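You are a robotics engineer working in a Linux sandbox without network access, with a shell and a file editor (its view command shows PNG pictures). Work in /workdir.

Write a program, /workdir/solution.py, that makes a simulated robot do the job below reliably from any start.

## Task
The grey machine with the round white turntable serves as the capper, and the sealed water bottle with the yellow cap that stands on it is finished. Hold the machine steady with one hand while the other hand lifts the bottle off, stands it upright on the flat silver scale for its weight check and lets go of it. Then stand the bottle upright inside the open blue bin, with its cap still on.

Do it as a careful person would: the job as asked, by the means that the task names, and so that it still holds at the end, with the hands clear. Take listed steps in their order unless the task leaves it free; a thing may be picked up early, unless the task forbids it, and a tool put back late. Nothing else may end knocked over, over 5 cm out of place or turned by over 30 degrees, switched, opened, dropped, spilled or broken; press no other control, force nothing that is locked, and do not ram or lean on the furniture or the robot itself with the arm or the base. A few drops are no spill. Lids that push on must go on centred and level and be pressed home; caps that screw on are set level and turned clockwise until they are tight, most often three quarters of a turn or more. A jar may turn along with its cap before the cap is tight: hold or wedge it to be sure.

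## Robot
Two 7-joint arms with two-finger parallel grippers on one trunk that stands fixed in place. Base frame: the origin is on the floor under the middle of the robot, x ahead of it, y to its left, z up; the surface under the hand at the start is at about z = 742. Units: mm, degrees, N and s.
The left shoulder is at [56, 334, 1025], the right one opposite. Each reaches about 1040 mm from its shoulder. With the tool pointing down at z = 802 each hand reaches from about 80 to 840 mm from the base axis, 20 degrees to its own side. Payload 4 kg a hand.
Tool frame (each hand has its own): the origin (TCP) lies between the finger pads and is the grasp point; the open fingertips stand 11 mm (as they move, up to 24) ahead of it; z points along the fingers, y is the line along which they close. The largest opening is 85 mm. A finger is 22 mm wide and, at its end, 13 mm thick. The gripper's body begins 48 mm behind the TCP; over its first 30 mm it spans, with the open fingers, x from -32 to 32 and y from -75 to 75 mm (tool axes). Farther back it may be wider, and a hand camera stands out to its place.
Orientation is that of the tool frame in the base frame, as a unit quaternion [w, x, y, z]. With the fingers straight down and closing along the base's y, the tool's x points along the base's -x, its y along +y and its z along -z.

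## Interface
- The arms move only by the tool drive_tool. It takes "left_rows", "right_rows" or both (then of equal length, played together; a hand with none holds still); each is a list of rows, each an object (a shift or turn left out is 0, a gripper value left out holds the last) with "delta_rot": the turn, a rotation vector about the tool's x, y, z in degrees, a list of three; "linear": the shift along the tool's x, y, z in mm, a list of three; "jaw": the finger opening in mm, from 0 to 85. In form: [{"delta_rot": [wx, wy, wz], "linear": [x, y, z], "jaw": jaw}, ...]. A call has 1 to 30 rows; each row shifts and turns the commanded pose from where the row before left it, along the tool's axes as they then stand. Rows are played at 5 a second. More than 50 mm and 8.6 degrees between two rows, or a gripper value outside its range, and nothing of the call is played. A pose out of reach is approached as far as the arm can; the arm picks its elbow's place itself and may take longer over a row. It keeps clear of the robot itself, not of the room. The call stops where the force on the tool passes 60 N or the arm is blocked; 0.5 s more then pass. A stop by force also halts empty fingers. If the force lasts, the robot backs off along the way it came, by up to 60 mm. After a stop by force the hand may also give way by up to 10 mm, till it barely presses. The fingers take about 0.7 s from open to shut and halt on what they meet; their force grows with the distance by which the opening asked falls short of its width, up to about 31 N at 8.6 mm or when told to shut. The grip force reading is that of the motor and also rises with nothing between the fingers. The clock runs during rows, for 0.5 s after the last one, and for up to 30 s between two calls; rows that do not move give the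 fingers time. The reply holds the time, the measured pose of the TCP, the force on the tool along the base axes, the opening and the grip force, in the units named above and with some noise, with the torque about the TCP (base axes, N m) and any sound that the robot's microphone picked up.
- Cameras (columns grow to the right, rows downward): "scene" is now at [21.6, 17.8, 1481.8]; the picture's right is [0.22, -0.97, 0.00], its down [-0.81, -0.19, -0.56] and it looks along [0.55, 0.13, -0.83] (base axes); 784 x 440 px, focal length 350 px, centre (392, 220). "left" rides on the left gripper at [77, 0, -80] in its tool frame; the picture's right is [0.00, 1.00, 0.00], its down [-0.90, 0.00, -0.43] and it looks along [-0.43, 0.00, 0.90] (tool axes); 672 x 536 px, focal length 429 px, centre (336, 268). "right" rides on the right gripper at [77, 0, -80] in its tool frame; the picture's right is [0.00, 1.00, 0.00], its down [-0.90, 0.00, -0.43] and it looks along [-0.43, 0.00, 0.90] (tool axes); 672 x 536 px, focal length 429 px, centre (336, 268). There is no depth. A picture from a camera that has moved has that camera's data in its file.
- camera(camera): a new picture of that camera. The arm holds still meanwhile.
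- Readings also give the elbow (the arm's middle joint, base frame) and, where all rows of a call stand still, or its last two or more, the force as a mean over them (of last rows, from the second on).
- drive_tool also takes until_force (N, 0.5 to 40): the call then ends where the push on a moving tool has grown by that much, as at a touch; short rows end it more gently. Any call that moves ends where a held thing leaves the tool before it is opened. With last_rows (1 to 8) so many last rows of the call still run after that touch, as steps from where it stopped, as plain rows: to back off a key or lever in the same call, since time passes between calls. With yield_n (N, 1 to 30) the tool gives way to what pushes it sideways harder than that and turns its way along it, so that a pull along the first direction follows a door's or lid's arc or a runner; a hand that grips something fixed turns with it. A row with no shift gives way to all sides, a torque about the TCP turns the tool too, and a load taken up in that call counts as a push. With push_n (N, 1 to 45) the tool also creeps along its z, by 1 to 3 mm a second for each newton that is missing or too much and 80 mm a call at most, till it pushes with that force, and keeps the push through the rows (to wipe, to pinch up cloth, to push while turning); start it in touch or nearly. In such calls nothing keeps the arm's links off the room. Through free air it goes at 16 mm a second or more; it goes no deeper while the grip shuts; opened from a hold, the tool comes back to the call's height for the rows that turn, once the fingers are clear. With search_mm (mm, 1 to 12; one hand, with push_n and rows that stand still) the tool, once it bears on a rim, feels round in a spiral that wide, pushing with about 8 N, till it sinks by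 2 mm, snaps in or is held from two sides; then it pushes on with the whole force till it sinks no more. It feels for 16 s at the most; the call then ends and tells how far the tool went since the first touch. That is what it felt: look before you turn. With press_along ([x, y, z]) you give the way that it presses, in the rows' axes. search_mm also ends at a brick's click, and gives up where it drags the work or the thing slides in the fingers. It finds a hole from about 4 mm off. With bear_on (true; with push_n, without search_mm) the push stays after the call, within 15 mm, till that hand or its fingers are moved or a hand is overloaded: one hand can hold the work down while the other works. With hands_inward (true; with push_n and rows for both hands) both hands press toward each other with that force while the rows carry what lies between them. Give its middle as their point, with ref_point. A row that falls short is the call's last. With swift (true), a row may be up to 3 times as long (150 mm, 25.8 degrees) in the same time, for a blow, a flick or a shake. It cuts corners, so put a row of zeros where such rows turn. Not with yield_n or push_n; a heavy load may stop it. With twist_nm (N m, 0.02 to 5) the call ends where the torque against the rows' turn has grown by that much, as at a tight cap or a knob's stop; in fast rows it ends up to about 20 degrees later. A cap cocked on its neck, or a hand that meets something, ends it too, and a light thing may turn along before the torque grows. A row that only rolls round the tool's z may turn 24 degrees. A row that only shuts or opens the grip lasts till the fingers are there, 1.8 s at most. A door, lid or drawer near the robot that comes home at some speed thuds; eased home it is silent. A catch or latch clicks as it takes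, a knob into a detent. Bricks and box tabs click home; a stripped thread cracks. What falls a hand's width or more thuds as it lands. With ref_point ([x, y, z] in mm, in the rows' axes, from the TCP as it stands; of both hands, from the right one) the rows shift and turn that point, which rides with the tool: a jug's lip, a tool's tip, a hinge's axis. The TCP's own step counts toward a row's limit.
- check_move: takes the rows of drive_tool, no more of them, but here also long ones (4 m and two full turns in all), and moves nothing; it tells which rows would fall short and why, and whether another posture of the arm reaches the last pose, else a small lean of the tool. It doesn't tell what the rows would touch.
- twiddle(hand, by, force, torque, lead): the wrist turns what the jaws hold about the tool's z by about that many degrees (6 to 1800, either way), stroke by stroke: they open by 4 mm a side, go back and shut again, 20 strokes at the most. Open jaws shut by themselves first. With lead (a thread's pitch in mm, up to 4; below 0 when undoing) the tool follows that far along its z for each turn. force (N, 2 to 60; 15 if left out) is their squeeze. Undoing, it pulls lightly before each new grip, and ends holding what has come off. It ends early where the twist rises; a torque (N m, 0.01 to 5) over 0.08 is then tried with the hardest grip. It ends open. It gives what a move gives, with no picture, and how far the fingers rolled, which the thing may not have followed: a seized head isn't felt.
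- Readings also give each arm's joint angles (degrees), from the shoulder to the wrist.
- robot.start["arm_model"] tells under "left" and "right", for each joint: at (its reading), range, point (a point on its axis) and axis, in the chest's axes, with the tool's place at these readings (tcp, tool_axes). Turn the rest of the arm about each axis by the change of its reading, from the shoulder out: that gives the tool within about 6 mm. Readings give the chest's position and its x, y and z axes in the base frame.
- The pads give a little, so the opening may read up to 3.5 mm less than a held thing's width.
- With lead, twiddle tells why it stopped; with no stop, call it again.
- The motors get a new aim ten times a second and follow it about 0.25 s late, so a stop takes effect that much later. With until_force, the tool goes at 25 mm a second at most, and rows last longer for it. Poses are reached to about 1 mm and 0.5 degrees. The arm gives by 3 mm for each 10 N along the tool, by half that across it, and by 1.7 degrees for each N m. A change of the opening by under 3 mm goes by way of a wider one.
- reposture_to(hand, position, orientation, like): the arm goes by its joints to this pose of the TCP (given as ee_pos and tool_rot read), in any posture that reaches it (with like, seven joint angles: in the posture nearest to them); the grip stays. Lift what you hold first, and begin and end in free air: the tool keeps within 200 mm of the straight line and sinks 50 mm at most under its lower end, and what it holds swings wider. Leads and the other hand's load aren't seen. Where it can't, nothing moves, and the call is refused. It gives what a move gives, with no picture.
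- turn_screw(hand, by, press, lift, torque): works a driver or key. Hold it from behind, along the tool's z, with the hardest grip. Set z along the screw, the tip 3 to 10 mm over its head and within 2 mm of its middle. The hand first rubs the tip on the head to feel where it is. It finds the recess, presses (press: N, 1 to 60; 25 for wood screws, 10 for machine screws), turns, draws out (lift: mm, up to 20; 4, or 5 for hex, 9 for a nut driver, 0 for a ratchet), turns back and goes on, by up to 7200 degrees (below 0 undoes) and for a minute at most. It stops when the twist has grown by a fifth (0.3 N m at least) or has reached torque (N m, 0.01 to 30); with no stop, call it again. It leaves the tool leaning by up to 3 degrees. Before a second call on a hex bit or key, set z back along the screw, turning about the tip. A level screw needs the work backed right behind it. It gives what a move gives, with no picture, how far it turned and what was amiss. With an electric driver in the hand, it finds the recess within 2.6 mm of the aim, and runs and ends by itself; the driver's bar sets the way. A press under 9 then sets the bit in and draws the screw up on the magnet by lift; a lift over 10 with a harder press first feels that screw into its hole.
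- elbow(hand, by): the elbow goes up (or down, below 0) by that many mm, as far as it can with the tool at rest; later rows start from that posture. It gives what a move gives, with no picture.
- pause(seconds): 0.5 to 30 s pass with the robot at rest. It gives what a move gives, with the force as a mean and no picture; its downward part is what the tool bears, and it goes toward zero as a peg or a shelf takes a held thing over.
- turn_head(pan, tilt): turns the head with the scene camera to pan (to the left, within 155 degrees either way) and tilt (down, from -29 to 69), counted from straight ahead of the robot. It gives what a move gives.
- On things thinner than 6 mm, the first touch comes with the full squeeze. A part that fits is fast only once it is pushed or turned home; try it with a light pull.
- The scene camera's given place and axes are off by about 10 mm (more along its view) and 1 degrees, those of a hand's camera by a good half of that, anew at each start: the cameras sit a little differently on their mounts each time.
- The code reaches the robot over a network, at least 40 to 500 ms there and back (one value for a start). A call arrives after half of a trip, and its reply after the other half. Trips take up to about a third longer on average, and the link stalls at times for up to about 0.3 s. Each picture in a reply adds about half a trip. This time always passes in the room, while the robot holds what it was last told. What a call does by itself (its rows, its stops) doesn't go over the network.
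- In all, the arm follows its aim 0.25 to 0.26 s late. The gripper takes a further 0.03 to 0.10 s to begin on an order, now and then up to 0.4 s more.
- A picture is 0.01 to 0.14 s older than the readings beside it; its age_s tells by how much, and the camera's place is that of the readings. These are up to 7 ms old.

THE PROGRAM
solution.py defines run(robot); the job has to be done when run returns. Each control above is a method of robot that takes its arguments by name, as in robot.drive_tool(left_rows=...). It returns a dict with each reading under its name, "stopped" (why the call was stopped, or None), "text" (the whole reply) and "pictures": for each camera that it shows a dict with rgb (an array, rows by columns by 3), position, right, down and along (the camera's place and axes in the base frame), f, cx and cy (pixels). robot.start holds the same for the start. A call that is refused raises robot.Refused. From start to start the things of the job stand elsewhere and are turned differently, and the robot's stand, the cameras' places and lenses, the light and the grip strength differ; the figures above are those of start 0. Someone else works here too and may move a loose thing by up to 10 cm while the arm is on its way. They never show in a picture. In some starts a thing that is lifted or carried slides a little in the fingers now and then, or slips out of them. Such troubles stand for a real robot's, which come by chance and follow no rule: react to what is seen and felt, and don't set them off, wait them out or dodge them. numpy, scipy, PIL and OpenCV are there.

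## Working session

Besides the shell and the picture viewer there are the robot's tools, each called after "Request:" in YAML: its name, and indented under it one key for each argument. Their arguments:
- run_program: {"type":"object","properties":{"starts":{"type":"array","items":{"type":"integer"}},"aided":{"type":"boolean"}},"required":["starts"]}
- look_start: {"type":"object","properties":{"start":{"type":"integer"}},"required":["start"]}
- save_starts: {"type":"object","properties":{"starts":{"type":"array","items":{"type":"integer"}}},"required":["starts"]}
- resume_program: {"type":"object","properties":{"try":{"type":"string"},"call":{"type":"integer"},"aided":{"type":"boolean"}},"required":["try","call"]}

Start 0 reads:
t: 0.0
left_ee_pos: [444.3, 313.8, 1083.2]
left_tool_rot: [0.001, 0.0, 1.0, 0.0]
left_force: [-0.7, 0.3, 1.1]
left_torque: [0.02, 0.01, 0.02]
left_opening: 85.1
left_grip_force: 0.1
left_joint angles: [-48.5, 40.2, -97.3, 87.0, 40.2, 96.9, 134.9]
left_elbow: [228.5, 537.3, 1351.6]
right_ee_pos: [444.7, -607.0, 1086.8]
right_tool_rot: [0.0, 0.0, 1.0, 0.0]
right_force: [0.0, 0.3, 0.0]
right_torque: [0.0, 0.02, -0.05]
right_opening: 85.4
right_grip_force: 0.0
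right_joint angles: [-18.1, 23.3, 28.7, 71.6, -11.0, 87.8, -134.7]
right_elbow: [221.2, -387.0, 1411.8]
chest position: [0.1, 0.0, 1024.9]
chest axes: [[1.0, -0.0004, 0.0], [0.0004, 1.0, 0.0], [0.0, 0.0, 1.0]]
head pan, tilt: [13.0, 55.9]
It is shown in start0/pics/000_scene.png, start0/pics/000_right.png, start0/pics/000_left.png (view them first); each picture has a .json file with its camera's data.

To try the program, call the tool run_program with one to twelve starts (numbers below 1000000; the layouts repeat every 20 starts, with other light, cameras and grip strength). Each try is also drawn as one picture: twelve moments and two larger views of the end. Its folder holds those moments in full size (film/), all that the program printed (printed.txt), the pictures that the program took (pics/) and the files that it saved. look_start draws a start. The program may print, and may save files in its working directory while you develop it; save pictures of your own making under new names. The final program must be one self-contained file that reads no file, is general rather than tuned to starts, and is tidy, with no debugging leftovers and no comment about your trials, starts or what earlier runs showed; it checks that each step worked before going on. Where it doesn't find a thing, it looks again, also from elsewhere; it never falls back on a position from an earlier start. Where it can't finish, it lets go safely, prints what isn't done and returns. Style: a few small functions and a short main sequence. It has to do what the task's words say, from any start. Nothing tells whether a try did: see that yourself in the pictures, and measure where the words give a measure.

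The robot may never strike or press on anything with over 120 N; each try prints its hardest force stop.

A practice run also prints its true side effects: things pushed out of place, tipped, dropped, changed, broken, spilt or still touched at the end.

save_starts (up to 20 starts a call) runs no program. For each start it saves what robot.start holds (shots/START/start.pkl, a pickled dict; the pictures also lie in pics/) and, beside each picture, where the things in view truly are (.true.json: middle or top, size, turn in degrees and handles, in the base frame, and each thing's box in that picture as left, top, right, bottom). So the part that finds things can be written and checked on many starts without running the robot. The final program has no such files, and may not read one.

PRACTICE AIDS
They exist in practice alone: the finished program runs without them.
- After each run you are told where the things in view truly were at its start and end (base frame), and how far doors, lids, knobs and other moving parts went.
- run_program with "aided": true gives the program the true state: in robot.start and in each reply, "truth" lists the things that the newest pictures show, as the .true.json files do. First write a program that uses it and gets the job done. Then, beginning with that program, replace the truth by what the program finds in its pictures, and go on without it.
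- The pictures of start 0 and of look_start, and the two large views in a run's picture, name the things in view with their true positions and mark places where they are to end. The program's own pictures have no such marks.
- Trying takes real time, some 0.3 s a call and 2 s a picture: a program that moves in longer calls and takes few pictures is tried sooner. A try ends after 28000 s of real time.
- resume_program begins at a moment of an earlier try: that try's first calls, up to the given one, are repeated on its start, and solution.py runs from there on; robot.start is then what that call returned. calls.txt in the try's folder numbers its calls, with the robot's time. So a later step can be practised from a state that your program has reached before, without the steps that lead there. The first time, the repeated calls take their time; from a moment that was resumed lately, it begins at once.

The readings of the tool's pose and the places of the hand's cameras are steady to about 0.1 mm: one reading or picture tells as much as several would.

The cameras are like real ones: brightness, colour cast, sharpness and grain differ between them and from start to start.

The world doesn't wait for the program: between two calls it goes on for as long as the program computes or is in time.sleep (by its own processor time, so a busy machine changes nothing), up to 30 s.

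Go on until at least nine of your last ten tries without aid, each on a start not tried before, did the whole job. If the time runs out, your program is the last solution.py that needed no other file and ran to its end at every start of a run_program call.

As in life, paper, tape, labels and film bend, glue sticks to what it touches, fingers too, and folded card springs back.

```bash
cd /workdir; ls -laR . | head -50; cat start0/pics/*.json; nproc; free -g; python3 -V; pip list 2>/dev/null
```

```text
.:
total 16
drwxr-xr-x  4 agent agent 4096 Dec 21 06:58 .
drwxr-xr-x 22 root  root  4096 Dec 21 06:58 ..
drwxr-xr-x  2 agent agent 4096 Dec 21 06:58 pics
drwxr-xr-x  3 agent agent 4096 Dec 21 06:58 start0

./pics:
total 8
drwxr-xr-x 2 agent agent 4096 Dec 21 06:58 .
drwxr-xr-x 4 agent agent 4096 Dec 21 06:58 ..

./start0:
total 12
drwxr-xr-x 3 agent agent 4096 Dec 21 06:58 .
drwxr-xr-x 4 agent agent 4096 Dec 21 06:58 ..
drwxr-xr-x 2 agent agent 4096 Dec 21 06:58 pics

./start0/pics:
total 1288
drwxr-xr-x 2 agent agent   4096 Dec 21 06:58 .
drwxr-xr-x 3 agent agent   4096 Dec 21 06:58 ..
-rw-r--r-- 1 agent agent    195 Jan  1  1970 000_left.json
-rw-r--r-- 1 agent agent 432087 Jan  1  1970 000_left.png
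-rw-r--r-- 1 agent agent    195 Jan  1  1970 000_right.json
-rw-r--r-- 1 agent agent 403198 Jan  1  1970 000_right.png
-rw-r--r-- 1 agent agent    194 Jan  1  1970 000_scene.json
-rw-r--r-- 1 agent agent 455358 Jan  1  1970 000_scene.png
{"position": [367.0, 313.2, 1162.8], "right": [-0.0007, 1.0, -0.0005], "down": [0.9023, 0.0007, 0.4312], "along": [0.4312, -0.0002, -0.9023], "f": 428.6, "cx": 336.0, "cy": 268.0, "age_s": 0.091}{"position": [367.9, -607.5, 1166.4], "right": [-0.0003, 1.0, -0.0003], "down": [0.9029, 0.0004, 0.4299], "along": [0.4299, -0.0001, -0.9029], "f": 428.6, "cx": 336.0, "cy": 268.0, "age_s": 0.09}{"position": [21.6, 17.8, 1481.8], "right": [0.2241, -0.9746, 0.0], "down": [-0.8071, -0.1856, -0.5604], "along": [0.5462, 0.1256, -0.8282], "f": 349.8, "cx": 392.0, "cy": 220.0, "age_s": 0.104}2
               total        used        free      shared  buff/cache   available
Mem:               3           0           3           0           0           3
Swap:              0           0           0
Python 3.13.15
```

View /workdir/start0/pics/000_scene.png

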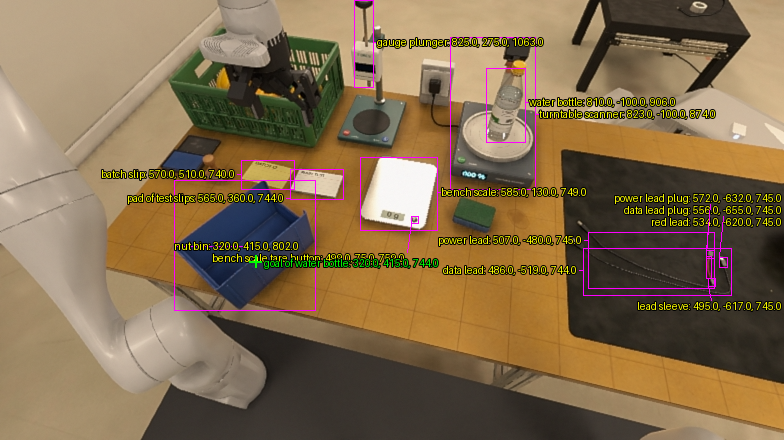

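View /workdir/start0/pics/000_left.png

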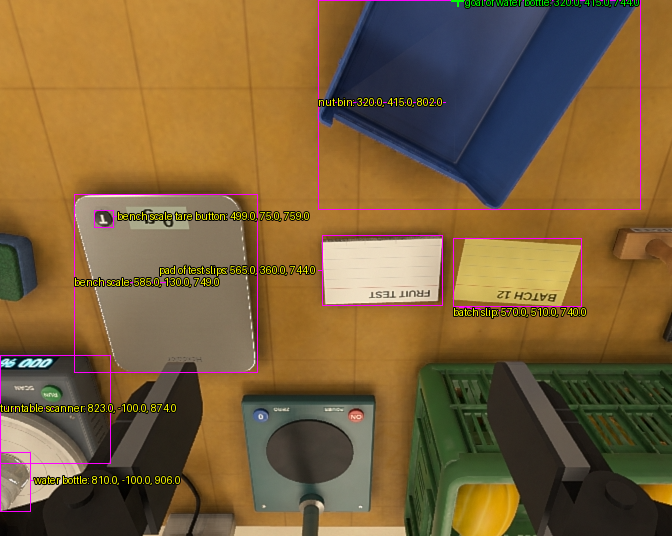

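View /workdir/start0/pics/000_right.png

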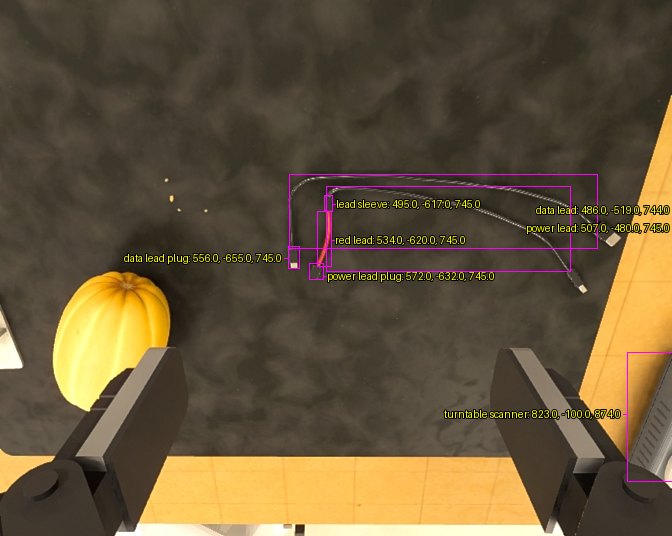

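Request:
save_starts:
  starts: [0,1,2,3,4,5,6,7,8,9,10,11,12,13,14,15,16,17,18,19]

```text
shots/0: start.pkl, pics/000_scene.true.json, pics/000_right.true.json, pics/000_left.true.json
shots/1: start.pkl, pics/000_scene.true.json, pics/000_right.true.json, pics/000_left.true.json
shots/2: start.pkl, pics/000_scene.true.json, pics/000_right.true.json, pics/000_left.true.json
shots/3: start.pkl, pics/000_scene.true.json, pics/000_right.true.json, pics/000_left.true.json
shots/4: start.pkl, pics/000_scene.true.json, pics/000_right.true.json, pics/000_left.true.json
shots/5: start.pkl, pics/000_scene.true.json, pics/000_right.true.json, pics/000_left.true.json
shots/6: start.pkl, pics/000_scene.true.json, pics/000_right.true.json, pics/000_left.true.json
shots/7: start.pkl, pics/000_scene.true.json, pics/000_right.true.json, pics/000_left.true.json
shots/8: start.pkl, pics/000_scene.true.json, pics/000_right.true.json, pics/000_left.true.json
shots/9: start.pkl, pics/000_scene.true.json, pics/000_right.true.json, pics/000_left.true.json
shots/10: start.pkl, pics/000_scene.true.json, pics/000_right.true.json, pics/000_left.true.json
shots/11: start.pkl, pics/000_scene.true.json, pics/000_right.true.json, pics/000_left.true.json
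shots/12: start.pkl, pics/000_scene.true.json, pics/000_right.true.json, pics/000_left.true.json
shots/13: start.pkl, pics/000_scene.true.json, pics/000_right.true.json, pics/000_left.true.json
shots/14: start.pkl, pics/000_scene.true.json, pics/000_right.true.json, pics/000_left.true.json
shots/15: start.pkl, pics/000_scene.true.json, pics/000_right.true.json, pics/000_left.true.json
shots/16: start.pkl, pics/000_scene.true.json, pics/000_right.true.json, pics/000_left.true.json
shots/17: start.pkl, pics/000_scene.true.json, pics/000_right.true.json, pics/000_left.true.json
shots/18: start.pkl, pics/000_scene.true.json, pics/000_right.true.json, pics/000_left.true.json
shots/19: start.pkl, pics/000_scene.true.json, pics/000_right.true.json, pics/000_left.true.json
```

```bash
cd /workdir; ls shots/0/pics; cat shots/0/pics/000_scene.true.json; echo; python3 -c "
import pickle
d=pickle.load(open('shots/0/start.pkl','rb'))
for k,v in d.items():
    if k=='pictures':
        for c,p in v.items(): print(c,{a:(b if a!='rgb' else b.shape) for a,b in p.items()})
    else: print(k,':',v)
"
```

```text
000_left.json
000_left.png
000_left.true.json
000_right.json
000_right.png
000_right.true.json
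000_scene.json
000_scene.png
000_scene.true.json
{"time_s": 0.0, "things": [{"name": "turntable scanner", "centre": [823.0, -100.0, 874.0], "size": [297.0, 220.0, 268.0], "yaw": 180.0, "tilt": 0, "foot_top_z": [740.0, 1008.0], "box": [450, 37, 535, 189]}, {"name": "water bottle", "centre": [810.0, -100.0, 906.0], "size": [64.0, 64.0, 213.0], "yaw": 180.0, "tilt": 0, "foot_top_z": [799.0, 1012.0], "box": [486, 68, 525, 142]}, {"name": "bench scale pan", "top": [603.0, 130.0, 758.0], "size": [146.0, 140.0], "yaw": -90.0}, {"name": "parts bin", "top": [320.0, 415.0, 744.0], "size": [136.0, 221.0], "yaw": 64.0}, {"name": "nut bin", "centre": [320.0, 415.0, 802.0], "size": [150.0, 235.0, 125.0], "yaw": 64.0, "tilt": 0, "foot_top_z": [740.0, 865.0], "handles": [[423.0, 365.0, 805.0]], "box": [174, 180, 315, 310]}, {"name": "lead sleeve", "centre": [495.0, -617.0, 745.0], "size": [16.0, 8.0, 7.0], "yaw": -177.0, "tilt": 0, "foot_top_z": [742.0, 749.0], "box": [708, 278, 715, 286]}, {"name": "red lead", "centre": [534.0, -620.0, 745.0], "corners": [[565.0, -629.0, 745.0], [565.0, -629.0, 745.0], [503.0, -617.0, 745.0], [503.0, -617.0, 745.0]], "top_z": 745.0, "box": [706, 256, 711, 278]}, {"name": "data lead", "centre": [486.0, -519.0, 744.0], "corners": [[478.0, -649.0, 744.0], [544.0, -656.0, 745.0], [520.0, -338.0, 745.0], [520.0, -338.0, 745.0]], "top_z": 745.0, "box": [583, 248, 731, 295]}, {"name": "data lead plug", "centre": [556.0, -655.0, 745.0], "size": [24.0, 10.0, 7.0], "yaw": -179.0, "tilt": 0, "foot_top_z": [742.0, 749.0], "box": [719, 257, 727, 267]}, {"name": "pad of test slips", "centre": [565.0, 360.0, 744.0], "size": [127.0, 76.0, 9.0], "yaw": -88.0, "tilt": 0, "foot_top_z": [740.0, 749.0], "box": [290, 169, 343, 199]}, {"name": "power lead plug", "centre": [572.0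, -632.0, 745.0], "size": [16.0, 11.0, 7.0], "yaw": 157.0, "tilt": 0, "foot_top_z": [742.0, 749.0], "box": [706, 250, 714, 258]}, {"name": "power lead", "centre": [507.0, -480.0, 745.0], "corners": [[487.0, -618.0, 745.0], [570.0, -355.0, 745.0], [570.0, -355.0, 745.0], [483.0, -614.0, 745.0]], "top_z": 745.0, "box": [588, 232, 714, 288]}, {"name": "gauge plunger", "centre": [825.0, 275.0, 1063.0], "handles": [[825.0, 275.0, 1113.0]], "moves": "slides", "axis": [0.0, 0.0, -1.0], "now": -0.0, "shut_open": [0.0, 85.0], "box": [354, 0, 373, 87]}, {"name": "bench scale", "centre": [585.0, 130.0, 749.0], "size": [170.0, 220.0, 18.0], "yaw": -90.0, "tilt": 0, "foot_top_z": [740.0, 758.0], "box": [360, 157, 437, 230]}, {"name": "bench scale tare button", "centre": [499.0, 75.0, 759.0], "handles": [[499.0, 75.0, 761.0]], "moves": "slides", "axis": [0.0, 0.0, -1.0], "now": -0.0, "shut_open": [0.0, 2.0], "box": [411, 216, 418, 223]}, {"name": "batch slip", "centre": [570.0, 510.0, 740.0], "corners": [[604.0, 444.0, 740.0], [613.0, 570.0, 740.0], [537.0, 576.0, 740.0], [528.0, 449.0, 740.0]], "top_z": 741.0, "box": [241, 160, 294, 189]}]}
stopped : None
text : t: 0.0
left_ee_pos: [444.3, 313.8, 1083.2]
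left_tool_rot: [0.001, 0.0, 1.0, 0.0]
left_force: [-0.7, 0.3, 1.1]
left_torque: [0.02, 0.01, 0.02]
left_opening: 85.1
left_grip_force: 0.1
left_joint angles: [-48.5, 40.2, -97.3, 87.0, 40.2, 96.9, 134.9]
left_elbow: [228.5, 537.3, 1351.6]
right_ee_pos: [444.7, -607.0, 1086.8]
right_tool_rot: [0.0, 0.0, 1.0, 0.0]
right_force: [0.0, 0.3, 0.0]
right_torque: [0.0, 0.02, -0.05]
right_opening: 85.4
right_grip_force: 0.0
right_joint angles: [-18.1, 23.3, 28.7, 71.6, -11.0, 87.8, -134.7]
right_elbow: [221.2, -387.0, 1411.8]
chest position: [0.1, 0.0, 1024.9]
chest axes: [[1.0, -0.0004, 0.0], [0.0004, 1.0, 0.0], [0.0, 0.0, 1.0]]
head pan, tilt: [13.0, 55.9]
t : 0.0
left_ee_pos : [444.3, 313.8, 1083.2]
left_tool_rot : [0.001, 0.0, 1.0, 0.0]
left_force : [-0.7, 0.3, 1.1]
left_torque : [0.02, 0.01, 0.02]
left_opening : 85.1
left_grip_force : 0.1
left_joint angles : [-48.5, 40.2, -97.3, 87.0, 40.2, 96.9, 134.9]
left_elbow : [228.5, 537.3, 1351.6]
right_ee_pos : [444.7, -607.0, 1086.8]
right_tool_rot : [0.0, 0.0, 1.0, 0.0]
right_force : [0.0, 0.3, 0.0]
right_torque : [0.0, 0.02, -0.05]
right_opening : 85.4
right_grip_force : 0.0
right_joint angles : [-18.1, 23.3, 28.7, 71.6, -11.0, 87.8, -134.7]
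right_elbow : [221.2, -387.0, 1411.8]
chest position : [0.1, 0.0, 1024.9]
chest axes : [[1.0, -0.0004, 0.0], [0.0004, 1.0, 0.0], [0.0, 0.0, 1.0]]
head pan, tilt : [13.0, 55.9]
scene {'position': array([  21.6,   17.8, 1481.8]), 'right': array([ 0.2241, -0.9746,  0.    ]), 'down': array([-0.8071, -0.1856, -0.5604]), 'along': array([ 0.5462,  0.1256, -0.8282]), 'f': 349.8, 'cx': 392.0, 'cy': 220.0, 'age_s': 0.104, 'rgb': (440, 784, 3)}
right {'position': array([ 367.9, -607.5, 1166.4]), 'right': array([-3.e-04,  1.e+00, -3.e-04]), 'down': array([9.029e-01, 4.000e-04, 4.299e-01]), 'along': array([ 4.299e-01, -1.000e-04, -9.029e-01]), 'f': 428.6, 'cx': 336.0, 'cy': 268.0, 'age_s': 0.09, 'rgb': (536, 672, 3)}
left {'position': array([ 367. ,  313.2, 1162.8]), 'right': array([-7.e-04,  1.e+00, -5.e-04]), 'down': array([9.023e-01, 7.000e-04, 4.312e-01]), 'along': array([ 4.312e-01, -2.000e-04, -9.023e-01]), 'f': 428.6, 'cx': 336.0, 'cy': 268.0, 'age_s': 0.091, 'rgb': (536, 672, 3)}
arm_model : {'left': {'at': [-48.55, 40.2, -97.26, 86.96, 40.2, 96.94, 134.93], 'range': [[-175.0, 175.0], [-126.0, 126.0], [-175.0, 175.0], [2.0, 145.0], [-175.0, 175.0], [-117.0, 117.0], [-175.0, 175.0]], 'point': [[60.0, 330.0, -128.4], [56.0, 333.6, 0.0], [141.1, 439.5, 160.7], [227.2, 538.2, 325.5], [369.5, 388.7, 355.0], [443.7, 314.2, 367.9], [443.8, 314.0, 200.4]], 'axis': [[0.0, 0.0, -1.0], [-0.7495, 0.662, 0.0], [0.4273, 0.4837, 0.7638], [0.5964, 0.4842, -0.6402], [0.7013, -0.7024, 0.122], [0.7076, 0.7066, 0.0006], [0.0012, -0.0004, -1.0]], 'slides': [False, False, False, False, False, False, False], 'tcp': [443.9, 314.0, 58.4], 'tool_axes': [[-1.0, -0.0006, -0.0012], [-0.0006, 1.0, -0.0004], [0.0012, -0.0004, -1.0]]}, 'right': {'at': [-18.1, 23.34, 28.74, 71.57, -10.99, 87.75, -134.74], 'range':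 [[-175.0, 175.0], [-126.0, 126.0], [-175.0, 175.0], [2.0, 145.0], [-175.0, 175.0], [-117.0, 117.0], [-175.0, 175.0]], 'point': [[60.0, -330.0, -128.4], [58.3, -335.1, 0.0], [135.6, -367.1, 193.2], [219.2, -388.5, 385.1], [370.2, -532.0, 375.7], [444.8, -607.1, 371.6], [445.0, -607.0, 204.1]], 'axis': [[0.0, 0.0, 1.0], [0.3106, 0.9505, 0.0], [-0.3766, 0.1231, -0.9182], [0.692, 0.6963, -0.1905], [-0.7033, 0.7098, 0.0392], [0.7103, 0.7039, 0.0], [0.0, 0.0001, 1.0]], 'slides': [False, False, False, False, False, False, False], 'tcp': [445.0, -607.0, 62.1], 'tool_axes': [[-1.0, 0.0, 0.0], [0.0, 1.0, -0.0001], [0.0, -0.0001, -1.0]]}}
```

```bash
cd /workdir; mkdir -p dev; cat > dev/tab.py <<'E'
import pickle,json,sys,glob,os
import numpy as np
from PIL import Image, ImageDraw
for s in range(20):
    d=pickle.load(open(f'shots/{s}/start.pkl','rb'))
    T={}
    for c in ['scene','left','right']:
        for t in json.load(open(f'shots/{s}/pics/000_{c}.true.json'))['things']: T.setdefault(t['name'],t)
    print(s,'L',d['left_ee_pos'],'R',d['right_ee_pos'],d['head pan, tilt'],d['chest position'],d['chest axes'][0], d['pictures']['scene']['f'], d['pictures']['left']['f'])
    for n in ['turntable scanner','water bottle','bench scale','nut bin']:
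        t=T.get(n)
        print('    ',n,t and (t['centre'],t['size'],t['yaw'],t['foot_top_z']))
    print('    ',[n for n in T])
for k in range(4):
    im=Image.new('RGB',(784*2,440*3))
    for i in range(6):
        s=k*6+i
        if s<20:
            a=Image.open(f'shots/{s}/pics/000_scene.png'); ImageDraw.Draw(a).text((5,5),str(s),fill='red')
            im.paste(a,((i%2)*784,(i//2)*440))
    im.save(f'dev/m{k}.png')
E
python3 dev/tab.py
```

```text
0 L [444.3, 313.8, 1083.2] R [444.7, -607.0, 1086.8] [13.0, 55.9] [0.1, 0.0, 1024.9] [1.0, -0.0004, 0.0] 349.8 428.6
     turntable scanner ([823.0, -100.0, 874.0], [297.0, 220.0, 268.0], 180.0, [740.0, 1008.0])
     water bottle ([810.0, -100.0, 906.0], [64.0, 64.0, 213.0], 180.0, [799.0, 1012.0])
     bench scale ([585.0, 130.0, 749.0], [170.0, 220.0, 18.0], -90.0, [740.0, 758.0])
     nut bin ([320.0, 415.0, 802.0], [150.0, 235.0, 125.0], 64.0, [740.0, 865.0])
     ['turntable scanner', 'water bottle', 'bench scale pan', 'parts bin', 'nut bin', 'lead sleeve', 'red lead', 'data lead', 'data lead plug', 'pad of test slips', 'power lead plug', 'power lead', 'gauge plunger', 'bench scale', 'bench scale tare button', 'batch slip']
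1 L [446.7, 109.2, 1129.0] R [384.2, -253.1, 1110.7] [-4.8, 49.1] [-0.3, -0.0, 1024.8] [1.0, -0.0004, 0.0] 334.3 428.6
     turntable scanner ([873.0, -200.0, 874.0], [297.0, 220.0, 268.0], 180.0, [740.0, 1008.0])
     water bottle ([860.0, -200.0, 906.0], [64.0, 64.0, 213.0], 180.0, [799.0, 1012.0])
     bench scale ([635.0, 30.0, 749.0], [170.0, 220.0, 18.0], -90.0, [740.0, 758.0])
     nut bin ([349.0, 79.0, 802.0], [150.0, 235.0, 125.0], 94.0, [740.0, 865.0])
     ['turntable scanner', 'water bottle', 'bench scale pan', 'parts bin', 'nut bin', 'bench scale tare button', 'bench sponge', 'bench scale', 'pad of test slips', 'flat plug']
2 L [409.0, 209.8, 1137.2] R [424.1, -177.6, 1066.0] [-2.5, 55.8] [0.0, -0.2, 1024.8] [1.0, 0.0, 0.0] 285.1 428.6
     turntable scanner ([823.0, -150.0, 874.0], [297.0, 220.0, 268.0], -180.0, [740.0, 1008.0])
     water bottle ([810.0, -150.0, 906.0], [64.0, 64.0, 213.0], -180.0, [799.0, 1012.0])
     bench scale ([585.0, 80.0, 749.0], [170.0, 220.0, 18.0], -90.0, [740.0, 758.0])
     nut bin ([303.0, 353.0, 802.0], [150.0, 235.0, 125.0], -178.0, [740.0, 865.0])
     ['turntable scanner', 'water bottle', 'bench scale pan', 'parts bin', 'bench sponge', 'bench scale tare button', 'lid', 'flat plug', 'nut bin', 'scanner run key', 'barrel plug', 'gauge plunger', 'pad of test slips', 'bench scale']
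3 L [425.2, 175.8, 1127.6] R [498.6, -216.6, 1056.1] [16.3, 52.9] [-0.1, 0.0, 1024.7] [1.0, -0.0004, 0.0] 343.2 428.6
     turntable scanner ([823.0, -100.0, 874.0], [297.0, 220.0, 268.0], 180.0, [740.0, 1008.0])
     water bottle ([810.0, -100.0, 906.0], [64.0, 64.0, 213.0], 180.0, [799.0, 1012.0])
     bench scale ([585.0, 130.0, 749.0], [170.0, 220.0, 18.0], -90.0, [740.0, 758.0])
     nut bin ([337.0, 196.0, 802.0], [150.0, 235.0, 125.0], 5.0, [740.0, 865.0])
     ['turntable scanner', 'water bottle', 'bench scale pan', 'parts bin', 'flat plug', 'lid', 'bench sponge', 'barrel plug', 'nut bin', 'scanner run key', 'bench scale tare button', 'power lead', 'bench scale', 'gauge plunger', 'scanner platter', 'data lead']
4 L [425.3, 174.5, 1134.5] R [480.8, -254.0, 1081.6] [-0.6, 49.8] [0.1, -0.0, 1024.6] [1.0, -0.0004, 0.0] 296.9 428.6
     turntable scanner ([823.0, -200.0, 874.0], [297.0, 220.0, 268.0], 180.0, [740.0, 1008.0])
     water bottle ([810.0, -200.0, 906.0], [64.0, 64.0, 213.0], 180.0, [799.0, 1012.0])
     bench scale ([585.0, 30.0, 749.0], [170.0, 220.0, 18.0], -90.0, [740.0, 758.0])
     nut bin ([334.0, 351.0, 802.0], [150.0, 235.0, 125.0], 43.0, [740.0, 865.0])
     ['turntable scanner', 'water bottle', 'bench scale pan', 'parts bin', 'lid', 'bench sponge', 'flat plug', 'scanner run key', 'bench scale tare button', 'barrel plug', 'gauge plunger', 'nut bin', 'pad of test slips', 'scanner platter', 'bench scale']
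5 L [423.9, 178.1, 1133.7] R [418.4, -190.6, 1083.1] [-17.8, 53.7] [0.0, -0.1, 1025.0] [1.0, 0.0, 0.0] 265.4 428.6
     turntable scanner ([823.0, -150.0, 874.0], [297.0, 220.0, 268.0], -180.0, [740.0, 1008.0])
     water bottle ([810.0, -150.0, 906.0], [64.0, 64.0, 213.0], -180.0, [799.0, 1012.0])
     bench scale ([585.0, 80.0, 749.0], [170.0, 220.0, 18.0], -90.0, [740.0, 758.0])
     nut bin ([384.0, 124.0, 802.0], [150.0, 235.0, 125.0], -1.0, [740.0, 865.0])
     ['turntable scanner', 'water bottle', 'bench scale pan', 'parts bin', 'nut bin', 'bench sponge', 'bench scale tare button', 'lid', 'flat plug', 'gauge plunger', 'scanner run key', 'bench scale', 'barrel plug', 'pad of test slips']
6 L [430.1, 163.3, 1062.2] R [314.2, -568.4, 1142.4] [8.5, 50.3] [0.1, 0.2, 1024.8] [1.0, -0.0004, 0.0] 358.5 428.6
     turntable scanner ([823.0, -200.0, 874.0], [297.0, 220.0, 268.0], 180.0, [740.0, 1008.0])
     water bottle ([810.0, -200.0, 906.0], [64.0, 64.0, 213.0], 180.0, [799.0, 1012.0])
     bench scale ([585.0, 30.0, 749.0], [170.0, 220.0, 18.0], -90.0, [740.0, 758.0])
     nut bin ([300.0, 393.0, 802.0], [150.0, 235.0, 125.0], 175.0, [740.0, 865.0])
     ['turntable scanner', 'water bottle', 'bench scale pan', 'parts bin', 'pad of test slips', 'bench scale tare button', 'bench scale', 'nut bin', 'gauge plunger', 'batch slip', 'data lead', 'power lead', 'gauge zero key']
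7 L [425.0, 176.1, 1141.2] R [428.0, -167.4, 1079.3] [-9.0, 54.6] [-0.1, 0.3, 1024.8] [1.0, -0.0004, 0.0] 272.9 428.6
     turntable scanner ([823.0, -200.0, 874.0], [297.0, 220.0, 268.0], 180.0, [740.0, 1008.0])
     water bottle ([810.0, -200.0, 906.0], [64.0, 64.0, 213.0], 180.0, [799.0, 1012.0])
     bench scale ([585.0, 30.0, 749.0], [170.0, 220.0, 18.0], -90.0, [740.0, 758.0])
     nut bin ([298.0, 208.0, 802.0], [150.0, 235.0, 125.0], -173.0, [740.0, 865.0])
     ['turntable scanner', 'water bottle', 'bench scale pan', 'parts bin', 'bench sponge', 'bench scale tare button', 'nut bin', 'lid', 'scanner run key', 'gauge plunger', 'bench scale', 'pad of test slips', 'flat plug']
8 L [413.6, 200.7, 1129.1] R [443.4, -121.3, 1040.2] [-10.8, 48.2] [0.1, -0.1, 1025.0] [1.0, 0.0, 0.0] 266.2 428.6
     turntable scanner ([873.0, -100.0, 874.0], [297.0, 220.0, 268.0], -180.0, [740.0, 1008.0])
     water bottle ([860.0, -100.0, 906.0], [64.0, 64.0, 213.0], -180.0, [799.0, 1012.0])
     bench scale ([635.0, 130.0, 749.0], [170.0, 220.0, 18.0], -90.0, [740.0, 758.0])
     nut bin ([388.0, 234.0, 802.0], [150.0, 235.0, 125.0], 150.0, [740.0, 865.0])
     ['turntable scanner', 'water bottle', 'bench scale pan', 'parts bin', 'bench sponge', 'nut bin', 'bench scale tare button', 'flat plug', 'scanner run key', 'barrel plug', 'lid', 'bench scale']
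9 L [526.1, 289.4, 1039.3] R [447.3, -603.6, 1087.0] [3.7, 45.6] [-0.0, 0.1, 1025.0] [1.0, -0.0004, 0.0] 296.2 428.6
     turntable scanner ([873.0, -100.0, 874.0], [297.0, 220.0, 268.0], 180.0, [740.0, 1008.0])
     water bottle ([860.0, -100.0, 906.0], [64.0, 64.0, 213.0], 180.0, [799.0, 1012.0])
     bench scale ([635.0, 130.0, 749.0], [170.0, 220.0, 18.0], -90.0, [740.0, 758.0])
     nut bin ([383.0, 469.0, 802.0], [150.0, 235.0, 125.0], -86.0, [740.0, 865.0])
     ['turntable scanner', 'water bottle', 'bench scale pan', 'parts bin', 'pad of test slips', 'nut bin', 'bench scale', 'gauge plunger', 'bench scale tare button', 'lead sleeve', 'data lead', 'red lead', 'data lead plug', 'power lead', 'batch slip', 'power lead plug']
10 L [505.9, 198.5, 1054.1] R [500.6, -211.3, 1056.6] [-17.4, 56.1] [0.0, 0.1, 1024.8] [1.0, 0.0, 0.0] 310.7 428.6
     turntable scanner ([823.0, -100.0, 874.0], [297.0, 220.0, 268.0], -180.0, [740.0, 1008.0])
     water bottle ([810.0, -100.0, 906.0], [64.0, 64.0, 213.0], -180.0, [799.0, 1012.0])
     bench scale ([585.0, 130.0, 749.0], [170.0, 220.0, 18.0], -90.0, [740.0, 758.0])
     nut bin ([319.0, 96.0, 802.0], [150.0, 235.0, 125.0], 53.0, [740.0, 865.0])
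     ['turntable scanner', 'water bottle', 'bench scale pan', 'parts bin', 'bench scale tare button', 'bench scale', 'gauge plunger', 'lid', 'flat plug', 'bench sponge', 'barrel plug', 'nut bin', 'pad of test slips', 'scanner run key', 'gauge zero key', 'gauge power key']
11 L [485.3, 244.4, 1077.0] R [439.5, -135.0, 1097.3] [22.1, 52.4] [-0.2, 0.2, 1024.8] [1.0, -0.0004, 0.0] 357.0 428.6
     turntable scanner ([823.0, -100.0, 874.0], [297.0, 220.0, 268.0], 180.0, [740.0, 1008.0])
     water bottle ([810.0, -100.0, 906.0], [64.0, 64.0, 213.0], 180.0, [799.0, 1012.0])
     bench scale ([585.0, 130.0, 749.0], [170.0, 220.0, 18.0], -90.0, [740.0, 758.0])
     nut bin ([355.0, 319.0, 802.0], [150.0, 235.0, 125.0], -8.0, [740.0, 865.0])
     ['turntable scanner', 'water bottle', 'bench scale pan', 'parts bin', 'nut bin', 'gauge plunger', 'bench scale', 'bench scale tare button', 'pad of test slips', 'bench sponge', 'lid', 'flat plug', 'scanner run key', 'gauge zero key', 'gauge power key', 'barrel plug']
12 L [427.8, 168.8, 1141.2] R [476.7, -261.2, 1081.9] [9.4, 51.1] [0.0, -0.1, 1024.7] [1.0, -0.0004, 0.0] 351.1 428.6
     turntable scanner ([873.0, -150.0, 874.0], [297.0, 220.0, 268.0], 180.0, [740.0, 1008.0])
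     water bottle ([860.0, -150.0, 906.0], [64.0, 64.0, 213.0], 180.0, [799.0, 1012.0])
     bench scale None
     nut bin ([394.0, 75.0, 802.0], [150.0, 235.0, 125.0], 155.0, [740.0, 865.0])
     ['turntable scanner', 'water bottle', 'bench scale pan', 'parts bin', 'flat plug', 'nut bin', 'bench sponge', 'barrel plug', 'lid', 'bench scale tare button', 'power lead', 'scanner run key']
13 L [417.5, 192.6, 1098.2] R [496.0, -222.0, 1060.6] [23.7, 47.3] [0.1, -0.1, 1024.7] [1.0, -0.0004, 0.0] 292.7 428.6
     turntable scanner ([823.0, -150.0, 874.0], [297.0, 220.0, 268.0], 180.0, [740.0, 1008.0])
     water bottle ([810.0, -150.0, 906.0], [64.0, 64.0, 213.0], 180.0, [799.0, 1012.0])
     bench scale ([585.0, 80.0, 749.0], [170.0, 220.0, 18.0], -90.0, [740.0, 758.0])
     nut bin ([352.0, 387.0, 802.0], [150.0, 235.0, 125.0], -156.0, [740.0, 865.0])
     ['turntable scanner', 'water bottle', 'bench scale pan', 'parts bin', 'bench sponge', 'lid', 'flat plug', 'barrel plug', 'scanner run key', 'nut bin', 'bench scale tare button', 'pad of test slips', 'bench scale', 'gauge plunger', 'scanner platter', 'power lead']
14 L [434.6, 150.4, 1095.2] R [419.4, -188.8, 1129.4] [8.9, 53.3] [0.1, -0.1, 1024.8] [1.0, -0.0004, 0.0] 321.9 428.6
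     turntable scanner ([823.0, -200.0, 874.0], [297.0, 220.0, 268.0], 180.0, [740.0, 1008.0])
     water bottle ([810.0, -200.0, 906.0], [64.0, 64.0, 213.0], 180.0, [799.0, 1012.0])
     bench scale ([585.0, 30.0, 749.0], [170.0, 220.0, 18.0], -90.0, [740.0, 758.0])
     nut bin ([299.0, 288.0, 802.0], [150.0, 235.0, 125.0], -160.0, [740.0, 865.0])
     ['turntable scanner', 'water bottle', 'bench scale pan', 'parts bin', 'nut bin', 'bench scale tare button', 'pad of test slips', 'gauge plunger', 'bench scale', 'bench sponge', 'lid', 'scanner run key']
15 L [389.0, 245.3, 1141.7] R [444.1, -608.8, 1053.5] [8.6, 56.6] [-0.1, -0.1, 1024.6] [1.0, -0.0004, 0.0] 292.7 428.6
     turntable scanner ([823.0, -100.0, 874.0], [297.0, 220.0, 268.0], 180.0, [740.0, 1008.0])
     water bottle ([810.0, -100.0, 906.0], [64.0, 64.0, 213.0], 180.0, [799.0, 1012.0])
     bench scale None
     nut bin ([343.0, 406.0, 802.0], [150.0, 235.0, 125.0], 109.0, [740.0, 865.0])
     ['turntable scanner', 'water bottle', 'bench scale pan', 'parts bin', 'lead sleeve', 'red lead', 'data lead', 'data lead plug', 'power lead plug', 'power lead', 'nut bin', 'part-peeled melon', 'flat plug', 'barrel plug', 'bench scale tare button', 'gauge plunger']
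16 L [432.7, 155.5, 1083.0] R [477.9, -258.8, 1061.5] [-12.9, 54.9] [0.1, -0.0, 1025.0] [1.0, -0.0004, 0.0] 308.5 428.6
     turntable scanner ([823.0, -200.0, 874.0], [297.0, 220.0, 268.0], 180.0, [740.0, 1008.0])
     water bottle ([810.0, -200.0, 906.0], [64.0, 64.0, 213.0], 180.0, [799.0, 1012.0])
     bench scale ([585.0, 30.0, 749.0], [170.0, 220.0, 18.0], -90.0, [740.0, 758.0])
     nut bin ([342.0, 201.0, 802.0], [150.0, 235.0, 125.0], -178.0, [740.0, 865.0])
     ['turntable scanner', 'water bottle', 'bench scale pan', 'parts bin', 'nut bin', 'bench sponge', 'lid', 'flat plug', 'bench scale tare button', 'scanner run key', 'pad of test slips', 'barrel plug', 'bench scale', 'gauge plunger', 'scanner platter', 'batch slip']
17 L [503.4, 204.8, 1044.7] R [481.5, -252.3, 1082.1] [-5.6, 55.8] [-0.0, 0.1, 1024.8] [1.0, -0.0004, 0.0] 304.8 428.6
     turntable scanner ([823.0, -150.0, 874.0], [297.0, 220.0, 268.0], 180.0, [740.0, 1008.0])
     water bottle ([810.0, -150.0, 906.0], [64.0, 64.0, 213.0], 180.0, [799.0, 1012.0])
     bench scale ([585.0, 80.0, 749.0], [170.0, 220.0, 18.0], -90.0, [740.0, 758.0])
     nut bin ([328.0, 56.0, 802.0], [150.0, 235.0, 125.0], -153.0, [740.0, 865.0])
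     ['turntable scanner', 'water bottle', 'bench scale pan', 'parts bin', 'gauge plunger', 'pad of test slips', 'bench scale', 'bench scale tare button', 'lid', 'nut bin', 'bench sponge', 'flat plug', 'barrel plug', 'gauge zero key', 'gauge power key', 'batch slip']
18 L [414.9, 198.2, 1125.9] R [327.6, -553.1, 1109.9] [5.8, 57.7] [-0.0, -0.0, 1025.0] [1.0, -0.0004, 0.0] 274.2 428.6
     turntable scanner ([823.0, -150.0, 874.0], [297.0, 220.0, 268.0], 180.0, [740.0, 1008.0])
     water bottle ([810.0, -150.0, 906.0], [64.0, 64.0, 213.0], 180.0, [799.0, 1012.0])
     bench scale ([585.0, 80.0, 749.0], [170.0, 220.0, 18.0], -90.0, [740.0, 758.0])
     nut bin ([324.0, 392.0, 802.0], [150.0, 235.0, 125.0], -90.0, [740.0, 865.0])
     ['turntable scanner', 'water bottle', 'bench scale pan', 'parts bin', 'data lead', 'nut bin', 'power lead', 'bench scale tare button', 'gauge plunger', 'lead sleeve', 'pad of test slips', 'bench scale', 'red lead']
19 L [480.0, 254.9, 1049.7] R [420.2, -186.8, 1098.8] [-0.8, 52.1] [-0.1, 0.1, 1024.9] [1.0, 0.0, 0.0] 363.8 428.6
     turntable scanner ([823.0, -150.0, 874.0], [297.0, 220.0, 268.0], -180.0, [740.0, 1008.0])
     water bottle ([810.0, -150.0, 906.0], [64.0, 64.0, 213.0], -180.0, [799.0, 1012.0])
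     bench scale ([585.0, 80.0, 749.0], [170.0, 220.0, 18.0], -90.0, [740.0, 758.0])
     nut bin ([336.0, 237.0, 802.0], [150.0, 235.0, 125.0], -18.0, [740.0, 865.0])
     ['turntable scanner', 'water bottle', 'bench scale pan', 'parts bin', 'nut bin', 'pad of test slips', 'gauge plunger', 'bench scale', 'bench scale tare button', 'bench sponge', 'batch slip', 'lid', 'gauge power key', 'gauge zero key', 'flat plug', 'force gauge']
```

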